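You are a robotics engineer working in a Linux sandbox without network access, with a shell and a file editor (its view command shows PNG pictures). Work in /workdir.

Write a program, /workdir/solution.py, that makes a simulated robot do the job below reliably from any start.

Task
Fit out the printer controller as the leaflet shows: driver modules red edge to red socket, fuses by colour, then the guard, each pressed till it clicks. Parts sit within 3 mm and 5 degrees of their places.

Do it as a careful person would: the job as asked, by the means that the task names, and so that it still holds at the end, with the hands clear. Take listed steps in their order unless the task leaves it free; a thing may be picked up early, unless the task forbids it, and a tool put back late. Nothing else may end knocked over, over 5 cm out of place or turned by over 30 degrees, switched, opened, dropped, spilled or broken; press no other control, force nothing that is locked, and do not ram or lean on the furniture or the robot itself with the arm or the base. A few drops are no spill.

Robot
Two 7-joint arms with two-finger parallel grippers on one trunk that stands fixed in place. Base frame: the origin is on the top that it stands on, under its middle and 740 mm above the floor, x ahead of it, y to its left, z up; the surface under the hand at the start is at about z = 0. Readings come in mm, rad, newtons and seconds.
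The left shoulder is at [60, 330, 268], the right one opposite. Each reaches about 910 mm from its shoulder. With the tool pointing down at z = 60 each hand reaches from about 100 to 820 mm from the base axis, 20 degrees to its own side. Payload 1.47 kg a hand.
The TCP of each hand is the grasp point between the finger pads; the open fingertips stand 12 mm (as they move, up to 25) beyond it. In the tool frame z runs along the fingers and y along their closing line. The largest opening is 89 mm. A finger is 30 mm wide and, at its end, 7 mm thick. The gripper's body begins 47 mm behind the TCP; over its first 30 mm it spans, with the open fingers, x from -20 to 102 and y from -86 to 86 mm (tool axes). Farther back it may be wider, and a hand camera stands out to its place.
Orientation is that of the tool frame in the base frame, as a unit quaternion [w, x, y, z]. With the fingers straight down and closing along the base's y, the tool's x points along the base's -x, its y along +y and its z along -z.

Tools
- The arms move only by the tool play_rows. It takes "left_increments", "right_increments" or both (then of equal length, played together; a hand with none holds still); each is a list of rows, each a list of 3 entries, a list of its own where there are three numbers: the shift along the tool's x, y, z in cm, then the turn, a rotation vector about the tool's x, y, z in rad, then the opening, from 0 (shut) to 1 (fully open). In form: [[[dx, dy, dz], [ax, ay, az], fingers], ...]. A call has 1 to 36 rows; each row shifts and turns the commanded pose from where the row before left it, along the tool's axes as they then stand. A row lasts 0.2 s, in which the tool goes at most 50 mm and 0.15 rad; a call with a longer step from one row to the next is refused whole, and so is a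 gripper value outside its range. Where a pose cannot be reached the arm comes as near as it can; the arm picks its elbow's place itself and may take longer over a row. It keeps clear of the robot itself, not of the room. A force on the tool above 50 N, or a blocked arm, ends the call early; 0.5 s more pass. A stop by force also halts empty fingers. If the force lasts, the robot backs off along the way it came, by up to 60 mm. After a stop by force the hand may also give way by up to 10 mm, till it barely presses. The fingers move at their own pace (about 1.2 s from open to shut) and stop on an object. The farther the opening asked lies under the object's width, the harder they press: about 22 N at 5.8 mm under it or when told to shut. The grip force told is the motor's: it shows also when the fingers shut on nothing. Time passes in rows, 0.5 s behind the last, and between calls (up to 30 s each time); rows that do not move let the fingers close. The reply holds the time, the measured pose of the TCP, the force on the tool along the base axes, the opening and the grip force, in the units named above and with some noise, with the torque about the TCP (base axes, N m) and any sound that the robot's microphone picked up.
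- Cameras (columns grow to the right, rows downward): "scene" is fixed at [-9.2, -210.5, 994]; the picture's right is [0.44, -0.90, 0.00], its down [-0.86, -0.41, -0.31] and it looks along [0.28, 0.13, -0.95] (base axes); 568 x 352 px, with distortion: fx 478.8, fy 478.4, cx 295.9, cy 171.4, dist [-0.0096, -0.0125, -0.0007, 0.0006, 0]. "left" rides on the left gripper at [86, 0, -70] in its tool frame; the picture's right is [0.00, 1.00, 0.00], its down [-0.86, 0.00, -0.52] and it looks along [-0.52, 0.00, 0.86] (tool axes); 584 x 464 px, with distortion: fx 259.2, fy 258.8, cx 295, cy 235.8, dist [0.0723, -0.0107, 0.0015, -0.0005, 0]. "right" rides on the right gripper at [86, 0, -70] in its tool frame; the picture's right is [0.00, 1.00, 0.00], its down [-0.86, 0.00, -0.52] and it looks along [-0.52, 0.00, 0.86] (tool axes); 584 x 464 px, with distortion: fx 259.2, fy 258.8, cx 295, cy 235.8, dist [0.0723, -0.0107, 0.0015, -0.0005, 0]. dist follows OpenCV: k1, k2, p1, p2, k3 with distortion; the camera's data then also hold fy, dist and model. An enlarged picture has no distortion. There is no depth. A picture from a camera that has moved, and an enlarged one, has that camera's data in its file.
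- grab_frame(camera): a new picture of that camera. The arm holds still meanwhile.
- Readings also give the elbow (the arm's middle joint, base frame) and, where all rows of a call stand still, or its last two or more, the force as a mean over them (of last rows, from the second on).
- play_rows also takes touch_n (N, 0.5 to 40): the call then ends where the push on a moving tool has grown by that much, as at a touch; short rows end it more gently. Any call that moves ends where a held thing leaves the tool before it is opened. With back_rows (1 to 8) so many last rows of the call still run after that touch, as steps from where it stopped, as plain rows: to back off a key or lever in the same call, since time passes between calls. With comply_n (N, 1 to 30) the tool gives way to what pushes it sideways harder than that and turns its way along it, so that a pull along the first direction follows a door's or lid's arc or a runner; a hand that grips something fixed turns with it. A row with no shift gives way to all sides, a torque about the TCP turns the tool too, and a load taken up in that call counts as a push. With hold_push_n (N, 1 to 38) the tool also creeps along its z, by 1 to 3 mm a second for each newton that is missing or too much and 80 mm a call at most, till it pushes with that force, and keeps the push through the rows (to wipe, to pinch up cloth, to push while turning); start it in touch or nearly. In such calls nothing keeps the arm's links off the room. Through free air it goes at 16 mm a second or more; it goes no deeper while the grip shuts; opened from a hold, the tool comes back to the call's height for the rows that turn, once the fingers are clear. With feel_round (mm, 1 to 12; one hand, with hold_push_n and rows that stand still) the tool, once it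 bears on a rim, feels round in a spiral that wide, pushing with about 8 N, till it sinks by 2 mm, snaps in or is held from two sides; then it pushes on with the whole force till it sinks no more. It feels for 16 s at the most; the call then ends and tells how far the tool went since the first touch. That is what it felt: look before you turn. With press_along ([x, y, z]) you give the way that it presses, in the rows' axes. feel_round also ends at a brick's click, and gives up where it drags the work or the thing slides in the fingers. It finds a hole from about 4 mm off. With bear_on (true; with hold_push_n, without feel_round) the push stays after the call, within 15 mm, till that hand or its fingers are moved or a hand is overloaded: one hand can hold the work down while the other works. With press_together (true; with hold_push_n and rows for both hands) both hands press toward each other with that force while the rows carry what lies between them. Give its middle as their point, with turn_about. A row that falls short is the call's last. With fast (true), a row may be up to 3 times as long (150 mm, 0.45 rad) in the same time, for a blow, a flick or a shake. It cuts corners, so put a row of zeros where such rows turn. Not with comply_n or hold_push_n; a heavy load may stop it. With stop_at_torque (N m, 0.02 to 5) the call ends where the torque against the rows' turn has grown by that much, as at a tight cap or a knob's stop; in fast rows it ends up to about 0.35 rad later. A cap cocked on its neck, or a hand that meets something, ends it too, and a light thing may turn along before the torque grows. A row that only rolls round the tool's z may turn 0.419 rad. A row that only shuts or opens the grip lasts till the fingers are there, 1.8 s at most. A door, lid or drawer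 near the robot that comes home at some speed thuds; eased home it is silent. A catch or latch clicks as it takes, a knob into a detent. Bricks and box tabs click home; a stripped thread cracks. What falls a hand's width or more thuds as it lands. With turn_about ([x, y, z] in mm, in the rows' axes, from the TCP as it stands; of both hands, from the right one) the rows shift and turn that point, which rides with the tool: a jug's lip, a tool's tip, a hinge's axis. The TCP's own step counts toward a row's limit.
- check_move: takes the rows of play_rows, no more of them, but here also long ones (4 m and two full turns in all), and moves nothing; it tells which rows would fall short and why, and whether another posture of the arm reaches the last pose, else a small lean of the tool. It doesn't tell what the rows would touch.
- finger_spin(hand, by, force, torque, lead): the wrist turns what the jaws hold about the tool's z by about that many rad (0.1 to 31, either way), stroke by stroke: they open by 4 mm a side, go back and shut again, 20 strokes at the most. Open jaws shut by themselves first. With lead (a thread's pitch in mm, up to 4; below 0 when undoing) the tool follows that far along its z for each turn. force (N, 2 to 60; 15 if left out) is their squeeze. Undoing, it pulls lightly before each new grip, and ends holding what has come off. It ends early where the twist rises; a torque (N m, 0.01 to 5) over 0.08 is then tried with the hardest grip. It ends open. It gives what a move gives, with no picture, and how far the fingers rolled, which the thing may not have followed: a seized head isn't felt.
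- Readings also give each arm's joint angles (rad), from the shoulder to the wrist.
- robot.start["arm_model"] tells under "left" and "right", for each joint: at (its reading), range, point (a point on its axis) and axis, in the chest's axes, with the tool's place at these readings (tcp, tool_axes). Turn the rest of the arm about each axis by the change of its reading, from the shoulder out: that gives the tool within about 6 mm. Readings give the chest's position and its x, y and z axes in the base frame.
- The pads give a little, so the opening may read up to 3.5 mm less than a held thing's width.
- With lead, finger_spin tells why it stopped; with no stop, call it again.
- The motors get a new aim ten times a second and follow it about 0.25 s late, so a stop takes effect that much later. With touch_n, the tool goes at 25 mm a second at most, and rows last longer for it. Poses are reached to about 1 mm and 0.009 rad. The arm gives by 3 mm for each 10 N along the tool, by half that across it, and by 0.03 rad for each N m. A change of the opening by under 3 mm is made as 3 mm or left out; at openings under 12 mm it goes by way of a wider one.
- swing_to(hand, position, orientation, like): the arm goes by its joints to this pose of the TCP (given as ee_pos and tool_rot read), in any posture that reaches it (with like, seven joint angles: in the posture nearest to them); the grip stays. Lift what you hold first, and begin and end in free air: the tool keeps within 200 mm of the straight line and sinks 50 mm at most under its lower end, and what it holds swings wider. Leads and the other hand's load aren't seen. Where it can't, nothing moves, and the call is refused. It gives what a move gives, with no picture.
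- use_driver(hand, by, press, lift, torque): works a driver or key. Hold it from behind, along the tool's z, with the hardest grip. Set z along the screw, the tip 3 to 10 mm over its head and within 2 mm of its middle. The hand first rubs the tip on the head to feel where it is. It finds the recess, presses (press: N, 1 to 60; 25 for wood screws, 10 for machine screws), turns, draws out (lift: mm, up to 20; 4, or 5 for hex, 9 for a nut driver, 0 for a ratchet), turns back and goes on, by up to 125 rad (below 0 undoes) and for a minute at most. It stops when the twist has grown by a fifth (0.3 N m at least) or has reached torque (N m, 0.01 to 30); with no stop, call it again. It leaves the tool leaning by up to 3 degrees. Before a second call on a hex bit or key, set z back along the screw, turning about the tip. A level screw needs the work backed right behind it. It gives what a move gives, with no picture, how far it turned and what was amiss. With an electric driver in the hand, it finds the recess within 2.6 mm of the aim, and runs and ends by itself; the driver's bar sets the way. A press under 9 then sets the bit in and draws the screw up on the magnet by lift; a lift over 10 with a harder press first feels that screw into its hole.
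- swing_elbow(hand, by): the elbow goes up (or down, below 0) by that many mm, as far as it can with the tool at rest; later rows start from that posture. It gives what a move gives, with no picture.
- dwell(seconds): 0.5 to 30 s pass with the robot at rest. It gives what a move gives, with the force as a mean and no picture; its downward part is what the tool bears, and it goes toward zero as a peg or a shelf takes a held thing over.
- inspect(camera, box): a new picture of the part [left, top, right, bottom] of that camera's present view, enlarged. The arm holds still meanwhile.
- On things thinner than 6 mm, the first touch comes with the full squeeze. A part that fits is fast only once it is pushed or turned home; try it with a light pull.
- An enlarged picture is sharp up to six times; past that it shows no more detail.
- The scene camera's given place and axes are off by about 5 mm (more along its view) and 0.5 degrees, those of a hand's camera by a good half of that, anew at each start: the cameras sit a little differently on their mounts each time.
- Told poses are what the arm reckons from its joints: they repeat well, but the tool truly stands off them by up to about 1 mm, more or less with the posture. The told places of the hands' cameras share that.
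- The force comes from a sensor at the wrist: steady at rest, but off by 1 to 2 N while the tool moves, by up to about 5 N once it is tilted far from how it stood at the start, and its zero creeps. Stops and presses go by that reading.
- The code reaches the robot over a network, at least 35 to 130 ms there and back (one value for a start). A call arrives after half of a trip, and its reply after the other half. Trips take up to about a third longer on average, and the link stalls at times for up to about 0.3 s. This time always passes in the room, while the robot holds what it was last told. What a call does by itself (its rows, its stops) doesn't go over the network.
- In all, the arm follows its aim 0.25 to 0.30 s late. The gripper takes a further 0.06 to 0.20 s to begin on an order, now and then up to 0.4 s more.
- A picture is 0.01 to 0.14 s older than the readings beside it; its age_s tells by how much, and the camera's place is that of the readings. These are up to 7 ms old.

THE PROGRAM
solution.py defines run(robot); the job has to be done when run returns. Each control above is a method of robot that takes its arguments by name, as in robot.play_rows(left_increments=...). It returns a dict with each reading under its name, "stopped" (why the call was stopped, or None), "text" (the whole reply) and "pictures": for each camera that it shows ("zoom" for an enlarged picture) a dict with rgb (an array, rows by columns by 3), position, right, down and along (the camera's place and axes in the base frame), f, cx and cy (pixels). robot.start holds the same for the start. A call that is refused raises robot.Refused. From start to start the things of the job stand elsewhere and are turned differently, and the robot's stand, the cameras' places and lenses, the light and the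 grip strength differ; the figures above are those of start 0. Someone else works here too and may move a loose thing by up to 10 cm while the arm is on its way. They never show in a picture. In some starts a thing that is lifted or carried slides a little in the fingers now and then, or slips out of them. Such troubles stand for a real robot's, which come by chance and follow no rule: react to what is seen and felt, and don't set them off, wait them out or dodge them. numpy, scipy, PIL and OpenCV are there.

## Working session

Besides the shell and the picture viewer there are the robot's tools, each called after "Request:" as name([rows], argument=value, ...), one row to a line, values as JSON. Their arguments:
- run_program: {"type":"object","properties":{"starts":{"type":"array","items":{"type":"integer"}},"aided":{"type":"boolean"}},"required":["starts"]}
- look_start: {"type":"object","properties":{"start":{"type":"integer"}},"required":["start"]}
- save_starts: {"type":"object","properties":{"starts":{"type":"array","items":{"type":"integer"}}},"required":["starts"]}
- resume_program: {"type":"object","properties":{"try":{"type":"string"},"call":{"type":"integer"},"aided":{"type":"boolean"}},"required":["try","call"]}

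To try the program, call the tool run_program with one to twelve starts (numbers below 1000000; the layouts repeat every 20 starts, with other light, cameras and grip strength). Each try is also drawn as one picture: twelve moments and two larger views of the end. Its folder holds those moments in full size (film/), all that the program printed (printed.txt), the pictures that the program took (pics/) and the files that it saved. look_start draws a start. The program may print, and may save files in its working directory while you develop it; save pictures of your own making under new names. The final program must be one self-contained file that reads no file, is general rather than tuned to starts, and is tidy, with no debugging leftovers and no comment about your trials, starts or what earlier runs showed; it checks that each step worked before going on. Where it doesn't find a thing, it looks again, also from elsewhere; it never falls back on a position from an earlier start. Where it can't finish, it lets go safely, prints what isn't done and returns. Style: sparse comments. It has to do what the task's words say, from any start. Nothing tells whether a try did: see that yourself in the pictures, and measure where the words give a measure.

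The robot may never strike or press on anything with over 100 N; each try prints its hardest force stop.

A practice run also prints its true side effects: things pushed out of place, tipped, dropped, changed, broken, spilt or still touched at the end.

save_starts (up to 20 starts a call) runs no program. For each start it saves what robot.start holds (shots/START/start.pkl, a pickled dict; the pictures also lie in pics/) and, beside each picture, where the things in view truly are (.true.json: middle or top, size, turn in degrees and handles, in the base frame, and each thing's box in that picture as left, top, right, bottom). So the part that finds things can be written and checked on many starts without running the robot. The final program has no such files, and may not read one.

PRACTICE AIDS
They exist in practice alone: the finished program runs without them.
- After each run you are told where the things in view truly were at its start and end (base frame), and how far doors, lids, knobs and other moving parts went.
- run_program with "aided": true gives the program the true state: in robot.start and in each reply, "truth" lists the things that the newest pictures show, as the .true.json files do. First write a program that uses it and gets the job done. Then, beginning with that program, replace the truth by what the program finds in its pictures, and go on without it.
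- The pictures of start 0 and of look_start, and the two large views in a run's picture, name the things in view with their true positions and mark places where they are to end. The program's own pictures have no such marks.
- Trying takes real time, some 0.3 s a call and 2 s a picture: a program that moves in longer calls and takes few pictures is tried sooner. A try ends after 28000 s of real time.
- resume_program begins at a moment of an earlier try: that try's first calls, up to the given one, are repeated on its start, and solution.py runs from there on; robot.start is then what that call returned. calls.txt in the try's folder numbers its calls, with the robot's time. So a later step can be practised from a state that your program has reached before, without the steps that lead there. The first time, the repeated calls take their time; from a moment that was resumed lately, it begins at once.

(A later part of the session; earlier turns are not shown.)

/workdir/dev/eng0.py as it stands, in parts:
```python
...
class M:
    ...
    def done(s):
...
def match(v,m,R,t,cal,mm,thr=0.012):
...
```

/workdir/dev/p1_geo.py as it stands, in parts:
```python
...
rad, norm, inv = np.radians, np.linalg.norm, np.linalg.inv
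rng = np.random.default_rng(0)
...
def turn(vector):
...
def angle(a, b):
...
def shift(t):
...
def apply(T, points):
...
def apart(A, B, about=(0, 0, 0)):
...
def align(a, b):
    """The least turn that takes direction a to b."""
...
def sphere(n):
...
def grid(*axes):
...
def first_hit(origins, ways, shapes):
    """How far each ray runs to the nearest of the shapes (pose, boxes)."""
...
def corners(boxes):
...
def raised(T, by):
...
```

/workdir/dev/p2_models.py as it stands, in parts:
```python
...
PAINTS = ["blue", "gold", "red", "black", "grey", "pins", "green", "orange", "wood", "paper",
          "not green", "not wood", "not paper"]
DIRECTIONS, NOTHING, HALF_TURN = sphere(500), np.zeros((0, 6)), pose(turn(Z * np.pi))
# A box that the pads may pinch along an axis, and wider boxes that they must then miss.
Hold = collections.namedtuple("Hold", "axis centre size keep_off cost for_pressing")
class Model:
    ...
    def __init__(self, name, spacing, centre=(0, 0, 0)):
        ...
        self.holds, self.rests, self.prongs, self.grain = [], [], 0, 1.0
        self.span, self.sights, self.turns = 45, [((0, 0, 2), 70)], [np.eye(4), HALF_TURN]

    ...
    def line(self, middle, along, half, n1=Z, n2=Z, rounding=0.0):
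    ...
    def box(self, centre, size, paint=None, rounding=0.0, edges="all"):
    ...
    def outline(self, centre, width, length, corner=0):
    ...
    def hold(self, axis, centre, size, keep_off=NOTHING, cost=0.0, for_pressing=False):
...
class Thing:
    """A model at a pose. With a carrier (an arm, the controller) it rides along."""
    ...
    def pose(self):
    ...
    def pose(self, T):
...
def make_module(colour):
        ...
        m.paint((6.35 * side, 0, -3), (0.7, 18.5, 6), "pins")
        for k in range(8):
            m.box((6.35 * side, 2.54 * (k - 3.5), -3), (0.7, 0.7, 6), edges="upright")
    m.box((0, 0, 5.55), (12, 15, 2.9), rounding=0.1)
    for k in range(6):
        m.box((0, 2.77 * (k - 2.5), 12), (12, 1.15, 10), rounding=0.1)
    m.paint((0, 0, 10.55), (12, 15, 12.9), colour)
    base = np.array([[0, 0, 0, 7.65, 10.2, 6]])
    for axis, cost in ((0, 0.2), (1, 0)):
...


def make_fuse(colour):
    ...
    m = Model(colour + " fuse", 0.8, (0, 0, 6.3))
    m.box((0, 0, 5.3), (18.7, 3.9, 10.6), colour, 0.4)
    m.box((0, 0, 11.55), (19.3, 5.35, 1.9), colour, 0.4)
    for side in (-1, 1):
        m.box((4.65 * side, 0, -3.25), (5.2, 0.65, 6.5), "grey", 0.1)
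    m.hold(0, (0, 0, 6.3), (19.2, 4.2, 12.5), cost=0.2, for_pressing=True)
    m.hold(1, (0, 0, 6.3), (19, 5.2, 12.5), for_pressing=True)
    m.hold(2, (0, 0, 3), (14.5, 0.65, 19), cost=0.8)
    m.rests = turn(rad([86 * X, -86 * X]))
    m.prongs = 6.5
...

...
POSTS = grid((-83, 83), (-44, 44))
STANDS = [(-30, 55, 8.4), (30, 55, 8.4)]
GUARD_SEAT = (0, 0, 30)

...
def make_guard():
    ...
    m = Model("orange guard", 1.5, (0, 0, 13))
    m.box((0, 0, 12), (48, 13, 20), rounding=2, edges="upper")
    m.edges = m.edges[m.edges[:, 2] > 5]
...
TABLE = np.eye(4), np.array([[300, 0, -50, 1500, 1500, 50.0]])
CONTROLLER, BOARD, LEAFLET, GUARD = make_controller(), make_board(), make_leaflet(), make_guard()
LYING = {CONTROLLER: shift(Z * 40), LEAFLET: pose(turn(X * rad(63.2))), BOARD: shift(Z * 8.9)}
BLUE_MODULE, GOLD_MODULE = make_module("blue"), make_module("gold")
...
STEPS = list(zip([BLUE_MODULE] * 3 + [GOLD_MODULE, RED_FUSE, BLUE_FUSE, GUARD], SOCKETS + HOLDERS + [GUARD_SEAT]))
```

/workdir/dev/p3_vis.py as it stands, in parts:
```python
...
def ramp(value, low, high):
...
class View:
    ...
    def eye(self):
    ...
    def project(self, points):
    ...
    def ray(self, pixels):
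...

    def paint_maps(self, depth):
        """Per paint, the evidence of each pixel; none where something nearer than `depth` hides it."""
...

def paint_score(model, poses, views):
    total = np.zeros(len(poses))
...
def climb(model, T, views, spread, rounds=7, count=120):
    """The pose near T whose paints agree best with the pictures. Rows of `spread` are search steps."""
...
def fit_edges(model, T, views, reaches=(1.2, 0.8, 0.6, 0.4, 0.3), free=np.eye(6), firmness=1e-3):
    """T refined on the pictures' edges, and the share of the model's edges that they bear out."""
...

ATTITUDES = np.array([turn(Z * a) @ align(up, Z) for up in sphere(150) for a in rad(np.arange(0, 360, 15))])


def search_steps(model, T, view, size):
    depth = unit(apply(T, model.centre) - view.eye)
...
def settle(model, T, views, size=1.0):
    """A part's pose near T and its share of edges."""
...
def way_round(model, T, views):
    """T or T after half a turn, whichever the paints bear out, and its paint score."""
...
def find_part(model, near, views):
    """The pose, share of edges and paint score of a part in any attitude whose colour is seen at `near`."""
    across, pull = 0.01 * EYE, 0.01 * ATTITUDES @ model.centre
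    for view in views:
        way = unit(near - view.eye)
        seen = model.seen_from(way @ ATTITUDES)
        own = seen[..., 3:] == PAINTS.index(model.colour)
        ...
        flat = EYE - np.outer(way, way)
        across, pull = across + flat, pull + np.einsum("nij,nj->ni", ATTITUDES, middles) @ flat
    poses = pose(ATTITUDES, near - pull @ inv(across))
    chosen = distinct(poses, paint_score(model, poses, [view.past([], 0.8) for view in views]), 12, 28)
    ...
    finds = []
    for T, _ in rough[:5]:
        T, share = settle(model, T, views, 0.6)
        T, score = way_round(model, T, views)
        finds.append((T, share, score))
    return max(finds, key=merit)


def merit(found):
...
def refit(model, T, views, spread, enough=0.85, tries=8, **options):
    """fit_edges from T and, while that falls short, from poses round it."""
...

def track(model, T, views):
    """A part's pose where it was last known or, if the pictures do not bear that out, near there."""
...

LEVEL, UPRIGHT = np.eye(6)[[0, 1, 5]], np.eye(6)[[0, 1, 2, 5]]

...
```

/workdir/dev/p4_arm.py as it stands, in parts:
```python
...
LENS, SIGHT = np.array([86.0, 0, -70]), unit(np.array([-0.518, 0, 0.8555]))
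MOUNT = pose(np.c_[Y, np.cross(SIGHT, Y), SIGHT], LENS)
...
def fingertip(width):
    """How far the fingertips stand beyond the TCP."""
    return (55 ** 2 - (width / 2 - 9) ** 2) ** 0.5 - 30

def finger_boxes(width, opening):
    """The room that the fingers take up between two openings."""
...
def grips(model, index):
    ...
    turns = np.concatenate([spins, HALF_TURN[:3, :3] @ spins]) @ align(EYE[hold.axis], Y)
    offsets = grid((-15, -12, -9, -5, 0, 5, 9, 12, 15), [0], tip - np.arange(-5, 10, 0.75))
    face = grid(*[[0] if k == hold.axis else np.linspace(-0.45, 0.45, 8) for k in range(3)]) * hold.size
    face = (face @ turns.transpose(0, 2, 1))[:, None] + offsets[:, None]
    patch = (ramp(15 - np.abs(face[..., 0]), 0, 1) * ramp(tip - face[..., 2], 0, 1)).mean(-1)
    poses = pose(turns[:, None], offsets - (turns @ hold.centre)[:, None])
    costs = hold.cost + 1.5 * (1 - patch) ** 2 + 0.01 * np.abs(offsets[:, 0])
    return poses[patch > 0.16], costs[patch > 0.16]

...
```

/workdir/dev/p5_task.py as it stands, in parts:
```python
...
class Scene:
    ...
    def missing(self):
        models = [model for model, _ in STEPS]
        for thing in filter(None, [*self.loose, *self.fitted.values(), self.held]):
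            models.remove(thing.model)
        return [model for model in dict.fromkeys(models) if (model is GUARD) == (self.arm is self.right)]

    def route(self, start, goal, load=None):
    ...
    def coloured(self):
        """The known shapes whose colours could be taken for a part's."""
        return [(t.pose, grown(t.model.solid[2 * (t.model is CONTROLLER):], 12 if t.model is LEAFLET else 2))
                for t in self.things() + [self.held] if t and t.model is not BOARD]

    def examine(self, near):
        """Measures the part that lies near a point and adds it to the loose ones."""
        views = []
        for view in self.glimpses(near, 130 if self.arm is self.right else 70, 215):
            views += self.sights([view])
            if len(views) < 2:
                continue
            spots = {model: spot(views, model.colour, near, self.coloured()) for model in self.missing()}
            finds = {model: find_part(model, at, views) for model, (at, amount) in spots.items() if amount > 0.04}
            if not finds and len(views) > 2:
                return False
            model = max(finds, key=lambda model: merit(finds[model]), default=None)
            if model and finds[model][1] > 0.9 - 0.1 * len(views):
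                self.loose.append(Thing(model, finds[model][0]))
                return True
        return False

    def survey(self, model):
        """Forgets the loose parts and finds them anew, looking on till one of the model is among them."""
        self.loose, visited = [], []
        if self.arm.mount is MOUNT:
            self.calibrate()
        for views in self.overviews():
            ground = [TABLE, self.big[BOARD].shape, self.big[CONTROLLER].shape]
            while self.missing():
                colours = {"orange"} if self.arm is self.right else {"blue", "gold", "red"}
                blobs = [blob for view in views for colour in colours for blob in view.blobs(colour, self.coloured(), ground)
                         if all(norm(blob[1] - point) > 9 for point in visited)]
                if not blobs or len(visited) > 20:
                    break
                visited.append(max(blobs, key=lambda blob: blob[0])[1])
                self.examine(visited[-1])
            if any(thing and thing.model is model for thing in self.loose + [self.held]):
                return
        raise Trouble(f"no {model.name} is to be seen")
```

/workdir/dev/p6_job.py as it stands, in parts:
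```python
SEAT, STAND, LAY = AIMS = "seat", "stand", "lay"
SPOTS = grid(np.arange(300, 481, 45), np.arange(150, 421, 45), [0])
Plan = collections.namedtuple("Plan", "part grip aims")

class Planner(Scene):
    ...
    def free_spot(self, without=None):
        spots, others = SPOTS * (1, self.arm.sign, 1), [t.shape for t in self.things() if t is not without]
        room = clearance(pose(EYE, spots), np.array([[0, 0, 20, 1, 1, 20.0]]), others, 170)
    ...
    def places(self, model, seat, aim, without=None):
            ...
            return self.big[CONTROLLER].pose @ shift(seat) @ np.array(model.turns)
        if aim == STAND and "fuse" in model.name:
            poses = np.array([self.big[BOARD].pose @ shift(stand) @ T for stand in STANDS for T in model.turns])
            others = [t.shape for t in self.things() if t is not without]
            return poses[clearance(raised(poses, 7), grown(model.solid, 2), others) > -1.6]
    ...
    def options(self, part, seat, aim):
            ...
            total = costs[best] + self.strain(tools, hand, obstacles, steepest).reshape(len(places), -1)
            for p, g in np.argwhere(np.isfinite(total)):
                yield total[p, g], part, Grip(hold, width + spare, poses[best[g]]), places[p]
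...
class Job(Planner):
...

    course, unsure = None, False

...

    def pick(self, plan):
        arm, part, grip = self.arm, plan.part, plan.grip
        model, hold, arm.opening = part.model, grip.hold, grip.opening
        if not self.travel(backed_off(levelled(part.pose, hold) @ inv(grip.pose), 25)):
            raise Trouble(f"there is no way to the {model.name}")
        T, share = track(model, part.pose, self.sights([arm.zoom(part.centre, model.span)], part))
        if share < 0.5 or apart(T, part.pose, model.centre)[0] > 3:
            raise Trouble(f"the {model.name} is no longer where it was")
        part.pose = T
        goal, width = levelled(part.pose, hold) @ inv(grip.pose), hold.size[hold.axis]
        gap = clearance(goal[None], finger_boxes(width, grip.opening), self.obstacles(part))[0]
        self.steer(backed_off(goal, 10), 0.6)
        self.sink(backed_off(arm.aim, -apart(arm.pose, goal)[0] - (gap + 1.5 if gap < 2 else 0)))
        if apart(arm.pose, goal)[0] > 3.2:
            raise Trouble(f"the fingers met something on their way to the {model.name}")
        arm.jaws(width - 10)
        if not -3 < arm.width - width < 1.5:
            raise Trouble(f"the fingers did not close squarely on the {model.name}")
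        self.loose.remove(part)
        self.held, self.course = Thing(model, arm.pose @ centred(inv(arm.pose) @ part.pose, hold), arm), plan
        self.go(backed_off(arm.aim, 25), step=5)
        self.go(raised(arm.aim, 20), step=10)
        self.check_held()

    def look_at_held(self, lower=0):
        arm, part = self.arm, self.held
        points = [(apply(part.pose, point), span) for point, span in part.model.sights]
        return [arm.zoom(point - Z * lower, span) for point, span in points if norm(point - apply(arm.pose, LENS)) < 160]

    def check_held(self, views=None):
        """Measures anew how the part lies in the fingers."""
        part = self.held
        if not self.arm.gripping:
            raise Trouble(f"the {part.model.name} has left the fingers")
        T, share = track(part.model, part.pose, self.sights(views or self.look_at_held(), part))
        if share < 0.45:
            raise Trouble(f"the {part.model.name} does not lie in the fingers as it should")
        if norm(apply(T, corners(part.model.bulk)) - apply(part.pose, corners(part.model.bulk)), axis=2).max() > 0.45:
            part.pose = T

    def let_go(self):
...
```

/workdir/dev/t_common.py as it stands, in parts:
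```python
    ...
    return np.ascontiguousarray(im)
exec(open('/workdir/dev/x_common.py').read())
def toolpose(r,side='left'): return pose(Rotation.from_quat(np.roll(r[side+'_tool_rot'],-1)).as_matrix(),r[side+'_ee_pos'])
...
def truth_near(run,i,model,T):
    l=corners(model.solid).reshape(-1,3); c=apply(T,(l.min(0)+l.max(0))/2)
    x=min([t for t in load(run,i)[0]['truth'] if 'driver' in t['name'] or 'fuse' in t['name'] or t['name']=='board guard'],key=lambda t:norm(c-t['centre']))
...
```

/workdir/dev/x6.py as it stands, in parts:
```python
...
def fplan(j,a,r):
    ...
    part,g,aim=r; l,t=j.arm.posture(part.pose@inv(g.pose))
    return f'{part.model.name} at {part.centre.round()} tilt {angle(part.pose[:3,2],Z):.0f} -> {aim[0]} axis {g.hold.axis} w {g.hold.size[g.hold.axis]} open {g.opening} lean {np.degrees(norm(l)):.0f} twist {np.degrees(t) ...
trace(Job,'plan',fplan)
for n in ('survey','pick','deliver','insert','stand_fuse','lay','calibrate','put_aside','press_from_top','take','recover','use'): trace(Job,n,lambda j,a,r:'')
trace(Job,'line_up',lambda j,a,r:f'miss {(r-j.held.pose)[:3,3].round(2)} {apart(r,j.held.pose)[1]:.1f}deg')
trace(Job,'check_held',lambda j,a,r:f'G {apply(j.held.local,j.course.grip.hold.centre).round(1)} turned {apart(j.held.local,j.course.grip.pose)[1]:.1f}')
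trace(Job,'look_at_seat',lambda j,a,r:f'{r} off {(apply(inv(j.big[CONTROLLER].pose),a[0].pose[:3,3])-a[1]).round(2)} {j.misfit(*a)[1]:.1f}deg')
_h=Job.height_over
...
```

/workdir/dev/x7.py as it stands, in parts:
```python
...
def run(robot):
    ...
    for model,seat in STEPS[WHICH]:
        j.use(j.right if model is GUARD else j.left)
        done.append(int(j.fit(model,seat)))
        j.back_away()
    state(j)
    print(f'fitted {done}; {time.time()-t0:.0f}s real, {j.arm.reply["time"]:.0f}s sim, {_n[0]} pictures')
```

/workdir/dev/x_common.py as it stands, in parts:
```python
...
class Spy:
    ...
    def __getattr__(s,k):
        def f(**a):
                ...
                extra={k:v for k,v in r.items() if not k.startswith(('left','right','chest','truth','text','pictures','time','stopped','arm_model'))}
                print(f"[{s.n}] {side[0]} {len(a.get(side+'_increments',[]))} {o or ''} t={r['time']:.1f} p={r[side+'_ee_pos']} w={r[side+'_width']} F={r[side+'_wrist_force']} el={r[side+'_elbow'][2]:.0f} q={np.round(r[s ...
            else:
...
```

View /workdir/v/a.png

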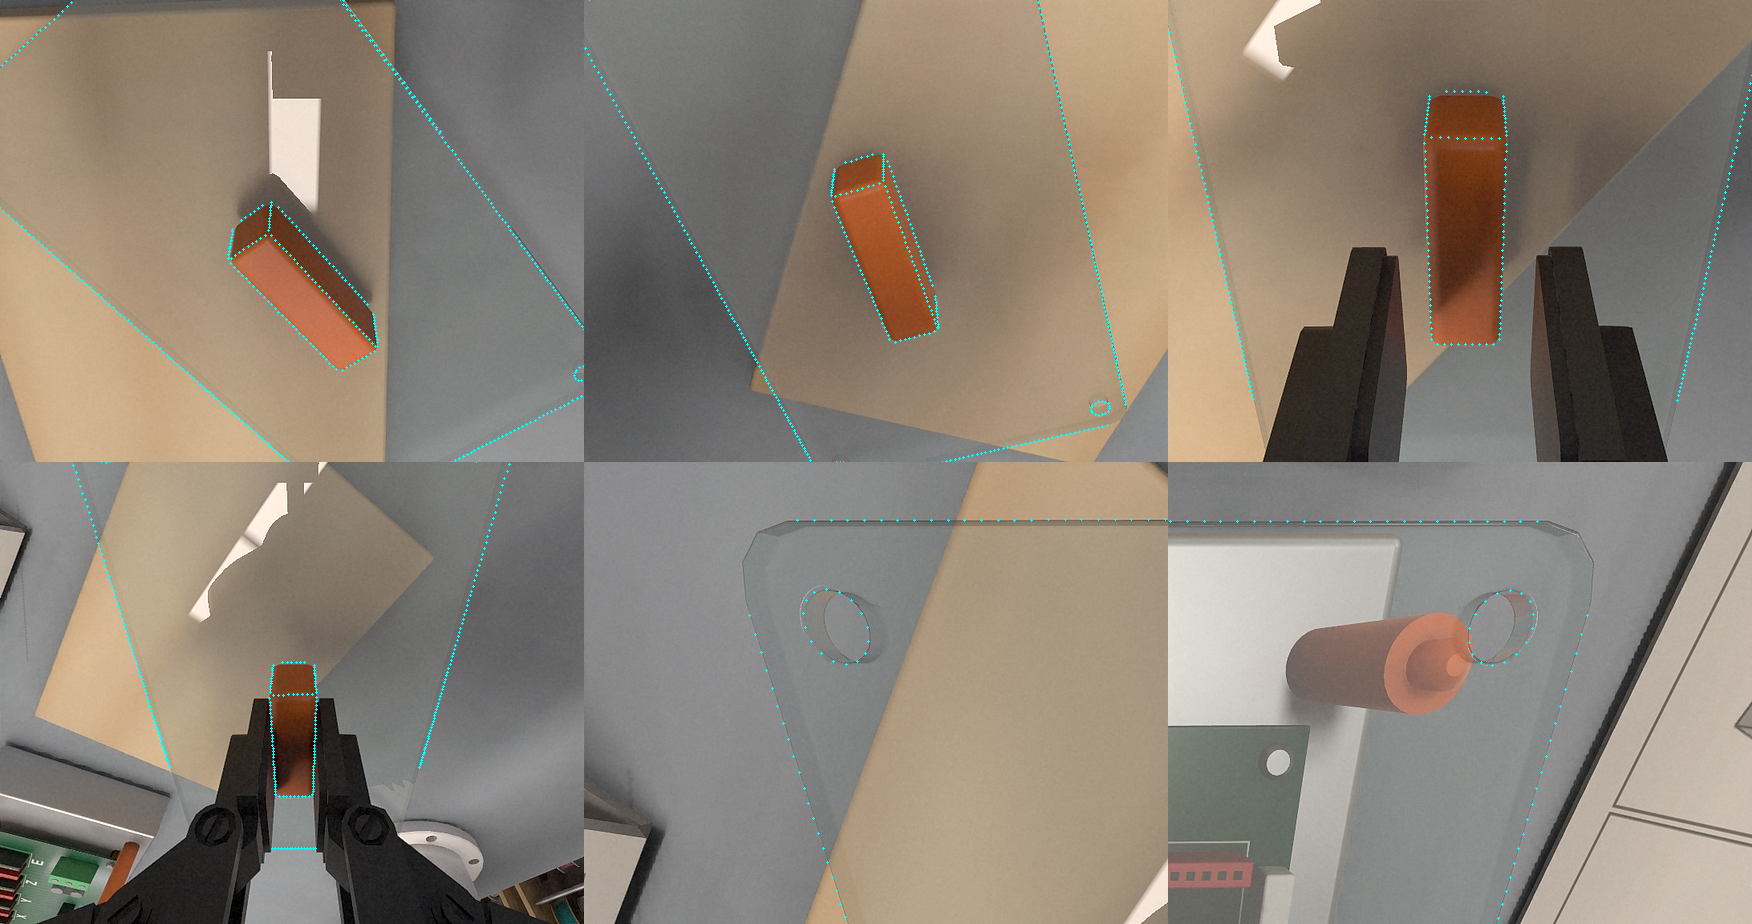

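```bash
cd /workdir/dev; python3 - <<'E'
s=open('p2_models.py').read()
def rep(a,b):
    global s
    assert a in s,a
    s=s.replace(a,b)
rep('''    m.box((0, 0, 5.3), (18.7, 3.9, 10.6), colour, 0.4)
    m.box((0, 0, 11.55), (19.3, 5.35, 1.9), colour, 0.4)
    for side in (-1, 1):
        m.box((4.65 * side, 0, -3.25), (5.2, 0.65, 6.5), "grey", 0.1)
    m.hold(0, (0, 0, 6.3), (19.2, 4.2, 12.5), cost=0.2, for_pressing=True)
    m.hold(1, (0, 0, 6.3), (19, 5.2, 12.5), for_pressing=True)
    m.hold(2, (0, 0, 3), (14.5, 0.65, 19), cost=0.8)
''','''    m.box((0, 0, 5.25), (18.7, 4, 10.5), colour, 0.55)
    m.box((0, 0, 11.5), (19.25, 5.5, 2), colour, 0.55)
    for side in (-1, 1):
        m.box((4.62 * side, 0, -3.25), (5.1, 0.65, 6.5), "grey", 0.1)
    m.hold(0, (0, 0, 8.5), (19.2, 4.6, 8))
    m.hold(1, (0, 0, 9), (19, 5.4, 7), for_pressing=True)
    m.hold(2, (0, 0, 3), (14.5, 0.65, 19), cost=0.8)
''')
rep('GUARD_SEAT = (0, 0, 30)','GUARD_SEAT = (0, 0, 32)')
old=s[s.index('    m.box((0, 0, 12), (48, 13, 20)'):s.index('TABLE =')]
rep(old,'''    m.box((0, 0, 13), (48, 14, 18), "orange", 2.2)
    m.outline((0, 0, 4), 182, 104, corner=7)
    for (x, y), a in itertools.product(POSTS, np.arange(16) * np.pi / 8):
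        m.line(np.array([x + 3 * np.cos(a), y + 3 * np.sin(a), 4]), turn(Z * a) @ Y, 0.1)
    m.glass = np.array([[0, 0, 2, 91, 52, 2.0]])
    m.hold(1, (0, 0, 14), (26, 14, 12), m.glass, for_pressing=True)
    m.attitudes = np.vstack([ATTITUDES[ATTITUDES[:, 2, 2] > 0.75], turn(np.outer(rad(np.arange(0, 360, 6)), Z))])
    m.prongs, m.span = 7, 130
    m.sights = [((0, 0, 10), 120)] + [((x, y, 0), 60) for x, y in POSTS]
    return m


''')
rep('''        self.span, self.sights, self.turns = 45, [((0, 0, 2), 70)], [np.eye(4), HALF_TURN]''','''        self.span, self.sights = 60, [((0, 0, 2), 70)]
        self.attitudes, self.turns = ATTITUDES, [np.eye(4), HALF_TURN]''')
rep('''# A box that the pads''','''ATTITUDES = np.array([turn(Z * a) @ align(up, Z) for up in sphere(150) for a in rad(np.arange(0, 360, 15))])
# A box that the pads''')
rep("CONTROLLER: shift(Z * 40)","CONTROLLER: shift(Z * 39.2)")
rep("BOARD: shift(Z * 8.9)","BOARD: shift(Z * 8.8)")
open('p2_models.py','w').write(s)

s=open('p3_vis.py').read()
rep('''ATTITUDES = np.array([turn(Z * a) @ align(up, Z) for up in sphere(150) for a in rad(np.arange(0, 360, 15))])


''','')
old=s[s.index('    def paint_maps('):s.index('def paint_score(')]
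rep(old,'''    def uncovered(self, shapes, depth=np.inf):
        """1 for each pixel in which none of the shapes lies nearer than `depth`, else 0."""
        rows, columns = np.arange(2, self.size[1], 4), np.arange(2, self.size[0], 4)
        rays = self.ray(grid(rows, columns)[:, ::-1])
        free = first_hit(np.tile(self.eye, (len(rays), 1)), rays, shapes) >= depth
        return cv2.resize(free.reshape(len(rows), -1).astype(np.float32), tuple(self.size))

    def paint_maps(self, depth):
        """Per paint, the evidence of each pixel; none where something nearer than `depth` hides it."""
        if self.maps is None:
            c, scale, self.depth = self.colour, self.f / depth, depth
            dark = ramp(c["light"], 0.75, 0.5)
            maps = {k: 2 * c[k] - 1 for k in ("blue", "gold", "red", "orange", "wood", "paper")}
            maps.update({"not " + k: -3 * c[k] for k in ("green", "wood", "paper")})
            maps["green"] = c["green"] - 0.2
            maps["black"] = c["plain"] * (0.3 + 1.2 * dark) - 0.8
            maps["grey"] = c["plain"] * (1.1 - 0.3 * dark) - 0.8
            maps["pins"] = np.minimum(1, 3.5 * cv2.GaussianBlur(c["gold"], (0, 0), 0.8 * scale)) - 0.5
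            free, reach = self.uncovered(self.screens, depth), np.ones([2 * round(self.slack * scale) + 1] * 2)
            stack = [cv2.dilate(cv2.GaussianBlur(maps[k], (0, 0), max(0.7, 0.3 * scale)), reach) * free
                     for k in PAINTS]
            self.maps = np.pad(np.stack(stack), ((0, 1), (1, 1), (1, 1)))
        return self.maps

    def blobs(self, colours, known, ground):
        """Patches of the colours that the known shapes do not explain: their areas and places."""
        free = self.uncovered(known)
        for colour in colours:
            mask = (self.colour[colour] * free > 0.5).astype(np.uint8)
            _, _, stats, middles = cv2.connectedComponentsWithStats(cv2.morphologyEx(mask, cv2.MORPH_CLOSE, np.ones((3, 3))))
            rays = self.ray(middles[1:])
            runs = first_hit(np.tile(self.eye, (len(rays), 1)), rays, ground) - 10
            areas = stats[1:, cv2.CC_STAT_AREA] * (runs / self.f) ** 2
            yield from ((area, self.eye + ray * run) for area, ray, run in zip(areas, rays, runs) if 8 < area < 2500)


def spots(views, colours, near, known):
    """For each colour that all the views see round `near`, the point where they see most of it."""
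    steps, frees, found = grid(*[np.arange(-18, 19, 2)] * 3), [view.uncovered(known) for view in views], {}
    for colour in colours:
        votes = np.exp(-(steps ** 2).sum(1) / 900)
        for view, free in zip(views, frees):
            blurred = cv2.GaussianBlur(view.colour[colour] * free, (0, 0), 3.5 * view.f / norm(near - view.eye))
            votes = votes * cv2.remap(blurred, view.project(near + steps)[None].astype(np.float32), None, 1)[0]
        if votes.max() > 0.04 ** len(views):
            found[colour] = near + steps[votes.argmax()]
    return found


''')
rep("0.01 * ATTITUDES @ model.centre","0.01 * model.attitudes @ model.centre")
rep("way @ ATTITUDES","way @ model.attitudes")
rep('"nij,nj->ni", ATTITUDES,','"nij,nj->ni", model.attitudes,')
rep("poses = pose(ATTITUDES,","poses = pose(model.attitudes,")
rep('''    for T, _ in rough[:5]:
        T, share = settle(model, T, views, 0.6)
        T, score = way_round(model, T, views)
        finds.append((T, share, score))
    return max(finds, key=merit)
''','''    for k in range(8):
        if k < 5 or 0.4 < max(finds, key=merit)[1] < 0.8:
            T, share = settle(model, rough[k % len(rough)][0] if k < 5 else max(finds, key=merit)[0], views, 0.6)
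            T, score = way_round(model, T, views)
            finds.append((T, share, score))
    return max(finds, key=merit)
''')
old=s[s.index('def track('):s.index('LEVEL, UPRIGHT =')]
rep(old,'''def track(model, T, views, slides):
    """A part's pose near T and its share of edges. It may have moved by some of the steps in `slides`."""
    best = fit_edges(model, T, views, firmness=5)
    for size in (0.3, 0.6, 1, 2):
        if best[1] < 0.78:
            found = fit_edges(model, climb(model, T, views, slides * size, 5, 72)[0], views, firmness=5)
            best = found if found[1] > best[1] + 0.07 else best
    return best


''')
open('p3_vis.py','w').write(s)

s=open('p4_arm.py').read()
rep("** 0.5 - 30","** 0.5 - 29.5")
rep("tip - np.arange(-5, 10, 0.75))","tip - np.arange(-5, 11, 0.75))")
rep('''    patch = (ramp(15 - np.abs(face[..., 0]), 0, 1) * ramp(tip - face[..., 2], 0, 1)).mean(-1)''','''    patch = ramp(np.minimum(15 - np.abs(face[..., 0]), tip - face[..., 2]), 0, 2.2).mean(-1)''')
rep('''0.01 * np.abs(offsets[:, 0])''','''0.002 * offsets[:, 0] ** 2 + 0.01 * (tip - offsets[:, 2])''')
rep("return poses[patch > 0.16], costs[patch > 0.16]","return poses[patch > 0.18], costs[patch > 0.18]")
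open('p4_arm.py','w').write(s)

s=open('p5_task.py').read()
rep('''        models = [model for model, _ in STEPS]
        for thing in filter(None, [*self.loose, *self.fitted.values(), self.held]):
            models.remove(thing.model)
        return [model for model in dict.fromkeys(models) if (model is GUARD) == (self.arm is self.right)]
''','''        """The models of the parts for the arm at work that are not accounted for."""
        models = collections.Counter(model for model, _ in STEPS if (model is GUARD) == (self.arm is self.right))
        return list(models - collections.Counter(thing.model for thing in self.things() + [self.held] if thing))
''')
rep("12 if t.model is LEAFLET else 2","6 if t.model is LEAFLET else 2")
old=s[s.index('    def examine('):]
rep(old,'''    def examine(self, near):
        """Measures the part that lies near a point and adds it to the loose ones."""
        views, models = [], self.missing()
        for view in self.glimpses(near, 1.15 * max(model.span for model in models), 215):
            views += self.sights([view])
            if len(views) < 2:
                continue
            seen = spots(views, {model.colour for model in models}, near, self.coloured())
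            finds = {model: find_part(model, seen[model.colour], views) for model in models if model.colour in seen}
            if not finds and len(views) > 2:
                return False
            model = max(finds, key=lambda model: merit(finds[model]), default=None)
            if model and finds[model][1] > max(0.9 - 0.1 * len(views), 0.4):
                self.loose.append(Thing(model, finds[model][0]))
                return True
        return False

    def survey(self, model):
        """Forgets the loose parts and finds them anew, looking on till one of the model is among them."""
        self.loose, visited = [], []
        colours = ["orange"] if model is GUARD else ["blue", "gold", "red"]
        for views in self.overviews():
            ground = [TABLE, self.big[BOARD].shape, self.big[CONTROLLER].shape]
            while self.missing() and len(visited) < 20:
                blobs = [blob for view in views for blob in view.blobs(colours, self.coloured(), ground)
                         if all(norm(blob[1] - point) > 9 for point in visited)]
                if not blobs:
                    break
                visited.append(max(blobs, key=lambda blob: blob[0])[1])
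                self.examine(visited[-1])
            if any(thing.model is model for thing in self.loose):
                return
        raise Trouble(f"no {model.name} is to be seen")


''')
open('p5_task.py','w').write(s)

s=open('p6_job.py').read()
rep('''SPOTS = grid(np.arange(300, 481, 45), np.arange(150, 421, 45), [0])
''','''SPOTS = {"left": grid(np.arange(300, 481, 45), np.arange(150, 421, 45), [0]),
         "right": grid(np.arange(240, 421, 45), np.arange(-600, -350, 45), [0])}
''')
rep("SPOTS * (1, self.arm.sign, 1),","SPOTS[self.arm.side],")
rep('''            for p, g in np.argwhere''','''            if aim == STAND and "fuse" in model.name:
                total += 0.5 * ramp(angle(apply(tools, LENS, True), Z), 35, 70).reshape(total.shape)
            for p, g in np.argwhere'''.replace("apply(tools, LENS, True)","tools[:, :3, :3] @ (LENS - 25 * Z)"))
old=s[s.index('    def pick(self, plan):'):]
rep(old,'''    def pick(self, plan):
        arm, part, grip = self.arm, plan.part, plan.grip
        model, hold, arm.opening = part.model, grip.hold, grip.opening
        if not self.travel(backed_off(levelled(part.pose, hold) @ inv(grip.pose), 25)):
            raise Trouble(f"there is no way to the {model.name}")
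        views = self.sights([arm.zoom(part.centre, 0.75 * model.span)], part)
        T, share = track(model, part.pose, views, LEVEL * (2, 2, 0, 0, 0, 0.05))
        if share < 0.45 or apart(T, part.pose, model.centre)[0] > 3:
            raise Trouble(f"the {model.name} is no longer where it was")
        part.pose = T
        goal, width = levelled(part.pose, hold) @ inv(grip.pose), hold.size[hold.axis]
        fingers = finger_boxes(grip.opening, grip.opening)
        to_touch = clearance(backed_off(goal, -2)[None], fingers, self.obstacles(part))[0] < -0.2
        self.steer(backed_off(goal, 10), 0.6)
        self.sink(backed_off(arm.aim, -apart(arm.pose, goal)[0] - 3.5 * to_touch))
        if apart(arm.pose, goal)[0] > 4.2 or (arm.pose - goal)[2, 3] > 2.5:
            raise Trouble(f"the fingers met something on their way to the {model.name}")
        arm.jaws(width - 10)
        if not -3 < arm.width - width < 1.5:
            raise Trouble(f"the fingers did not close squarely on the {model.name}")
        self.loose.remove(part)
        self.held, self.course = Thing(model, arm.pose @ centred(inv(arm.pose) @ part.pose, hold), arm), plan
        self.go(backed_off(arm.aim, 25), step=5)
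        self.go(raised(arm.aim, 20), step=10)
        self.check_held()

    def look_at_held(self, lower=0):
        arm, part = self.arm, self.held
        points = [(apply(part.pose, point), span) for point, span in part.model.sights]
        return [arm.zoom(point - Z * lower, span) for point, span in points if norm(point - apply(arm.pose, LENS)) < 160]

    def check_held(self, views=None):
        """Measures anew how the part lies in the fingers. It can slide and turn between the pads."""
        arm, part = self.arm, self.held
        if not arm.gripping:
            raise Trouble(f"the {part.model.name} has left the fingers")
        x, y, z = arm.pose[:3, :3].T
        slides = np.array([[*(2 * z), 0, 0, 0], [*(0.8 * x), 0, 0, 0], [0, 0, 0, *(0.08 * y)]])
        squared = arm.pose @ centred(part.local, self.course.grip.hold)
        T, share = track(part.model, squared, self.sights(views or self.look_at_held(), part), slides)
        if share < 0.42:
            raise Trouble(f"the {part.model.name} does not lie in the fingers as it should")
        if norm(apply(T, corners(part.model.bulk)) - apply(part.pose, corners(part.model.bulk)), axis=2).max() > 0.4:
            part.pose = T

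    def let_go(self):
        arm = self.arm
        arm.jaws(max(self.course.grip.opening, arm.width + 4))
        self.held = None
        self.go(backed_off(arm.aim, 25), step=5)

    def check_base(self, base, views):
        """Measures anew where the controller or the board lies."""
        T, share = refit(base.model, base.pose, self.sights(views, base), np.eye(6) * (0.8, 0.8, 0.3, 0, 0, 0.005),
                         0.6, reaches=(2, 1.3, 0.8, 0.5, 0.4), free=UPRIGHT, firmness=3)
        if share < 0.4:
            raise Trouble(f"the {base.model.name} is no longer where it was")
        base.pose = T

    def line_up(self, base, local):
        """Brings the held part just over its place on a big thing, judging both in the same pictures."""
        arm, part = self.arm, self.held
        for look in range(3):
            views = self.look_at_held(12 * (look == 0))
            self.check_held(views)
            self.check_base(base, views)
            over = raised(base.pose @ local, part.model.prongs + 3)
            if norm((over - part.pose)[:2, 3]) > 0.5 or max(apart(over, part.pose)) > 1.3:
                goal = over @ inv(part.local)
                if apart(goal, arm.pose)[1] > 6:
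                    raise Trouble(f"the {part.model.name} has turned in the fingers")
                self.steer(goal)
            elif look:
                break
        return base.pose @ local

    def height_over(self, place):
        return (self.held.pose - place)[2, 3]

    def leave(self):
        """Lets go of a part that has been set down, and sees how it has come to lie."""
        near = self.held.centre
        self.let_go()
        if not self.examine(near):
            raise Trouble("the part is not where it was set down")

    def lay(self, place):
        self.check_held()
        self.steer(raised(place, 7) @ inv(self.held.local), 2)
        self.sink(raised(self.arm.aim, -self.height_over(place) - 3))
        if self.height_over(place) > 5:
            raise Trouble(f"the {self.held.model.name} met something as it was set down")
        self.leave()

    def stand_fuse(self, place):
        board = self.big[BOARD]
        local = inv(board.pose) @ place
        for offset in (0, 0.6, -0.6, 1.2, -1.2):
            place = self.line_up(board, local @ shift(Y * offset))
            self.sink(raised(self.arm.aim, -self.height_over(place) - 0.5))
            if self.height_over(place) < 3:
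                return self.leave()
            self.go(raised(self.arm.aim, 6), step=3)
        self.course = self.course._replace(aims=[LAY])
        raise Trouble("the fuse does not go into the stand")

    def insert(self, place, seat):
        """Presses the held part into its seat and lets go."""
        arm, part, controller = self.arm, self.held, self.big[CONTROLLER]
        local, prongs = inv(controller.pose) @ place, part.model.prongs
        for _ in range(3):
            place = self.line_up(controller, local)
            self.sink(raised(arm.aim, -self.height_over(place) - 1))
            if self.height_over(place) > prongs + 4:
                break
            clicked = arm.press(20, 10, feel_round=2.5)
            if not clicked:
                self.check_held()
            if clicked or apart(part.pose, place)[0] < prongs - 3.5:
                self.fitted[seat] = Thing(part.model, place, controller)
                return self.let_go()
            self.go(raised(arm.aim, prongs + 6), step=3)
        self.course = self.course._replace(aims=self.course.aims[1:])
        raise Trouble(f"the {part.model.name} does not click home")

    def deliver(self, seat):
        """Leaves the held part as far on its way as the grip allows."""
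        arm, part = self.arm, self.held
        hand = hand_boxes(arm.width, self.course.grip.opening)
        for aim in self.course.aims:
            places = self.places(part.model, seat, aim)
            tools = places @ inv(part.local)
            costs = self.strain(raised(tools, 2.5), hand, self.obstacles(), 12 if aim == SEAT else 68)
            for k in np.argsort(costs + rng.normal(0, self.doubt, len(costs)))[:np.isfinite(costs).sum()]:
                way = self.route(arm.aim, tools[k])
                if way and arm.reaches(*way, tools[k]) and self.travel(raised(tools[k], part.model.prongs + 22)):
                    if aim == SEAT:
                        return self.insert(places[k], seat)
                    if aim == STAND and "fuse" in part.model.name:
                        return self.stand_fuse(places[k])
                    return self.lay(places[k])
        self.put_aside()

    def reach_over(self, point):
        """Brings the TCP to a point with the fingers straight down, at any twist that gets there."""
        if not any(self.travel(self.arm.tool(point, twist)) for twist in rad([0, 60, -60, 120, -120])):
            raise Trouble(f"the {self.arm.side} arm finds no way")

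    def put_aside(self):
        """Sets down by touch a part that is held in an unknown or useless way."""
        self.reach_over(self.free_spot() + Z * 70)
        self.sink(raised(self.arm.aim, -48))
        self.held.pose = self.arm.pose @ shift(Z * 20)
        self.leave()

    def take(self, model, seat):
        """Picks up a part of the model or, where none can be gripped, the loose part next to one."""
        if self.stale or not any(part.model is model for part in self.loose):
            self.survey(model)
        self.stale, parts = False, [part for part in self.loose if part.model is model]
        others = sorted((part for part in self.loose if part.model is not model),
                        key=lambda other: min(norm(other.centre - part.centre) for part in parts))
        plan = self.plan(parts, seat, [SEAT] if model is GUARD else AIMS) or self.plan(others[:1], seat, [LAY])
        if not plan:
            raise Trouble(f"the {model.name} cannot be gripped where it lies")
        self.pick(plan)

    def is_home(self, seat):
        """Measures from two sides how a part sits in its seat. One that is not there counts as loose again."""
        part, controller, views = self.fitted[seat], self.big[CONTROLLER], []
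        model, places = part.model, self.places(part.model, seat, SEAT)
        for view in self.glimpses(part.centre, 1.3 * model.span, 215, part):
            views.append(view)
            if len(views) < 2:
                continue
            self.check_base(controller, views)
            sights = self.sights(views, part)
            T, share = track(model, part.pose, sights, np.eye(6) * (0.5, 0.5, 3, 0.04, 0.04, 0.02))
            T, score = way_round(model, fit_edges(model, T, sights, (0.6, 0.4), firmness=0.3)[0], sights)
            off, turned = min((apart(T, place) for place in places), key=sum)
            if share > 0.5 and score > 0 and off < model.prongs + 1 and turned < 12:
                part.pose = T
                return off < 1.3 and turned < 2.5
            if len(views) > 3:
                break
        del self.fitted[seat]
        raise Trouble(f"the {model.name} is not in its seat")

    def secure(self, seat):
        """Makes sure that a part is home, pressing on it with the shut fingers while it is not."""
        arm, part = self.arm, self.fitted[seat]
        for _ in range(3):
            if self.is_home(seat):
                return
            arm.opening = 0
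            self.reach_over(apply(part.pose, Z * corners(part.model.solid)[..., 2].max()) + Z * (fingertip(0) + 7))
            self.sink(raised(arm.aim, -10))
            arm.press(28, 14)
            self.go(raised(arm.aim, 20), step=4)
        raise Trouble(f"the {part.model.name} does not go home")

    def back_away(self):
        """Rises clear of the table, with what the fingers still hold."""
        arm = self.arm
        arm.aim = arm.pose
        if not (self.held and arm.gripping):
            self.held = None
            arm.jaws(arm.width + 5)
        if arm.pose[2, 3] < 150:
            arm.move(backed_off(arm.aim, 25), step=5)
            arm.move(raised(arm.aim, 30), step=10)

    def recover(self, model, seat):
        """Backs away and finds the big things anew. A part that has left the fingers is first sought in its seat."""
        if self.held and self.held.model is model and not self.arm.gripping:
            self.fitted[seat] = Thing(model, self.places(model, seat, SEAT)[0], self.big[CONTROLLER])
        self.back_away()
        if self.held or seat in self.fitted:
            next(self.overviews())
        if self.held:
            try:
                self.check_held()
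            except Trouble:
                self.put_aside()

    def fit(self, model, seat):
        """Gets one part home, trying anew after each trouble. False if it has to give up."""
        troubles, unsure = 0, False
        for attempt in range(24):
            self.doubt = 0.01 + 0.02 * attempt
            try:
                if unsure:
                    self.recover(model, seat)
                unsure = False
                self.use(self.right if model is GUARD else self.left)
                if self.arm.mount is MOUNT:
                    self.calibrate()
                if seat not in self.fitted and not self.held:
                    self.take(model, seat)
                if self.held:
                    self.deliver(seat)
                if seat in self.fitted:
                    self.secure(seat)
                    return True
            except (Trouble, self.arm.robot.Refused) as trouble:
                print("trying again:", trouble)
                unsure, self.stale, troubles = True, True, troubles + 1
                if troubles > 5:
                    break
        return False


''')
rep("course, unsure = None, False","course, stale = None, False")
open('p6_job.py','w').write(s)

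s=open('x6.py').read()
rep("'put_aside','press_from_top','take','recover','use'","'put_aside','secure','take','recover','use'")
rep(s[s.index("trace(Job,'look_at_seat'"):s.index('_h=Job')],'''trace(Job,'is_home',lambda j,a,r:f'{r} off {(j.fitted[a[0]].local[:3,3]-a[0]).round(2)} tilt {angle(j.fitted[a[0]].local[:3,2],Z):.1f}')
''')
rep("    return f'{part.model.name} at","    print(f'   grip force {j.arm.reply[j.arm.side+\"_grip_force\"]}',file=LOG) if 0 else 0\n    return f'{part.model.name} at")
open('x6.py','w').write(s)
s=open('x_common.py').read()
rep("""w={r[side+'_width']} F=""","""w={r[side+'_width']}/{r[side+'_grip_force']:.0f} F=""")
open('x_common.py','w').write(s)
s=open('x7.py').read()
rep("        j.use(j.right if model is GUARD else j.left)\n","")
rep("        j.back_away()\n","        if not done[-1]: j.back_away()\n")
open('x7.py','w').write(s)
E
cat > t_parts.py <<'E'
from t_common import *
import re
ims=[];lab=[]
only=os.environ.get('ONLY','')
for run in sys.argv[1:]:
    j=scene_of(run); groups={}
    for l in open(glob.glob(f'/workdir/runs/{run}*/log.txt')[0]):
        m=re.match(r'\s+find (\w+ \w+) 2 \[(.*)\].*zoom#(\d+)',l)
        if m and only in m[1]: groups.setdefault(int(m[3]),np.array(m[2].split(),float))
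    for k,near in groups.items():
        j.arm=j.right if load(run,k)[0]['camera']=='right' else j.left
        views=j.sights([rv(j,run,i) for i in (k-1,k)])
        v=views[0]; near=v.eye+v.ray(v.size/2)*215
        t0=time.time()
        seen=spots(views,{m.colour for m in j.missing()},near,j.coloured())
        finds={m:find_part(m,seen[m.colour],views) for m in j.missing() if m.colour in seen}
        if not finds: print(run,k,'nothing'); continue
        m=max(finds,key=lambda m:merit(finds[m])); T,sh,sc=finds[m]
        good,txt=truth_near(run,k,m,T)
        if not good or sh<.7 or len(sys.argv)<6: print(run,k,'ok ' if good else 'BAD',m.name,f'{sh:.2f} {sc:.0f}',txt,[f'{f[1]:.2f}' for x,f in finds.items() if x is not m],f'{time.time()-t0:.1f}s')
        if not good or sh<.7: ims+=[overlay(v,[(m,T)],2,.25) for v in views]; lab+=[f'{run} {k}']*2
if ims: mosaic(ims[:16],'/workdir/v/a.png',4,.75,labels=lab)
E
sed -i 's/l=corners(model.solid).reshape(-1,3); c=apply(T/l=corners(model.bulk).reshape(-1,3); c=apply(T/' t_common.py
ONLY=guard python3 t_parts.py 016_start0 016_start22 016_start23 016_start24
python3 - <<'E'
import sys; sys.path.insert(0,'/workdir/dev')
from t_common import *
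j=scene_of('016_start24'); views=j.sights([rv(j,'016_start24',i) for i in (13,14)]); v=views[0]; near=v.eye+v.ray(v.size/2)*215
t=time.time(); print(spots(views,['blue','red'],near,j.coloured()),time.time()-t)
E
```

```text
016_start0 101 BAD orange guard 0.31 790 board guard [0, -1, -1] 5/0 [] 0.9s
016_start22 138 BAD orange guard 0.22 752 board guard [-1, 1, -1] 8/0 [] 0.8s
016_start22 144 BAD orange guard 0.32 760 board guard [0, 1, 1] 6/0 [] 0.7s
016_start22 148 BAD orange guard 0.53 735 board guard [0, 0, 1] 3/0 [] 0.9s
016_start23 148 BAD orange guard 0.47 793 board guard [0, 0, 1] 4/0 [] 0.9s
016_start23 153 BAD orange guard 0.53 773 board guard [0, 0, 1] 3/0 [] 1.0s
016_start23 158 BAD orange guard 0.22 794 board guard [-1, 1, -1] 21/0 [] 0.8s
016_start24 158 BAD orange guard 0.54 749 board guard [1, 0, 2] 4/0 [] 1.0s
016_start24 166 BAD orange guard 0.49 771 board guard [1, 0, 1] 4/0 [] 0.9s
016_start24 182 ok  orange guard 0.49 665 board guard [0, -1, 0] 3/0 [] 1.0s
{'blue': array([388.03626312,  31.97393902,   5.07690878])} 0.07950854301452637
```

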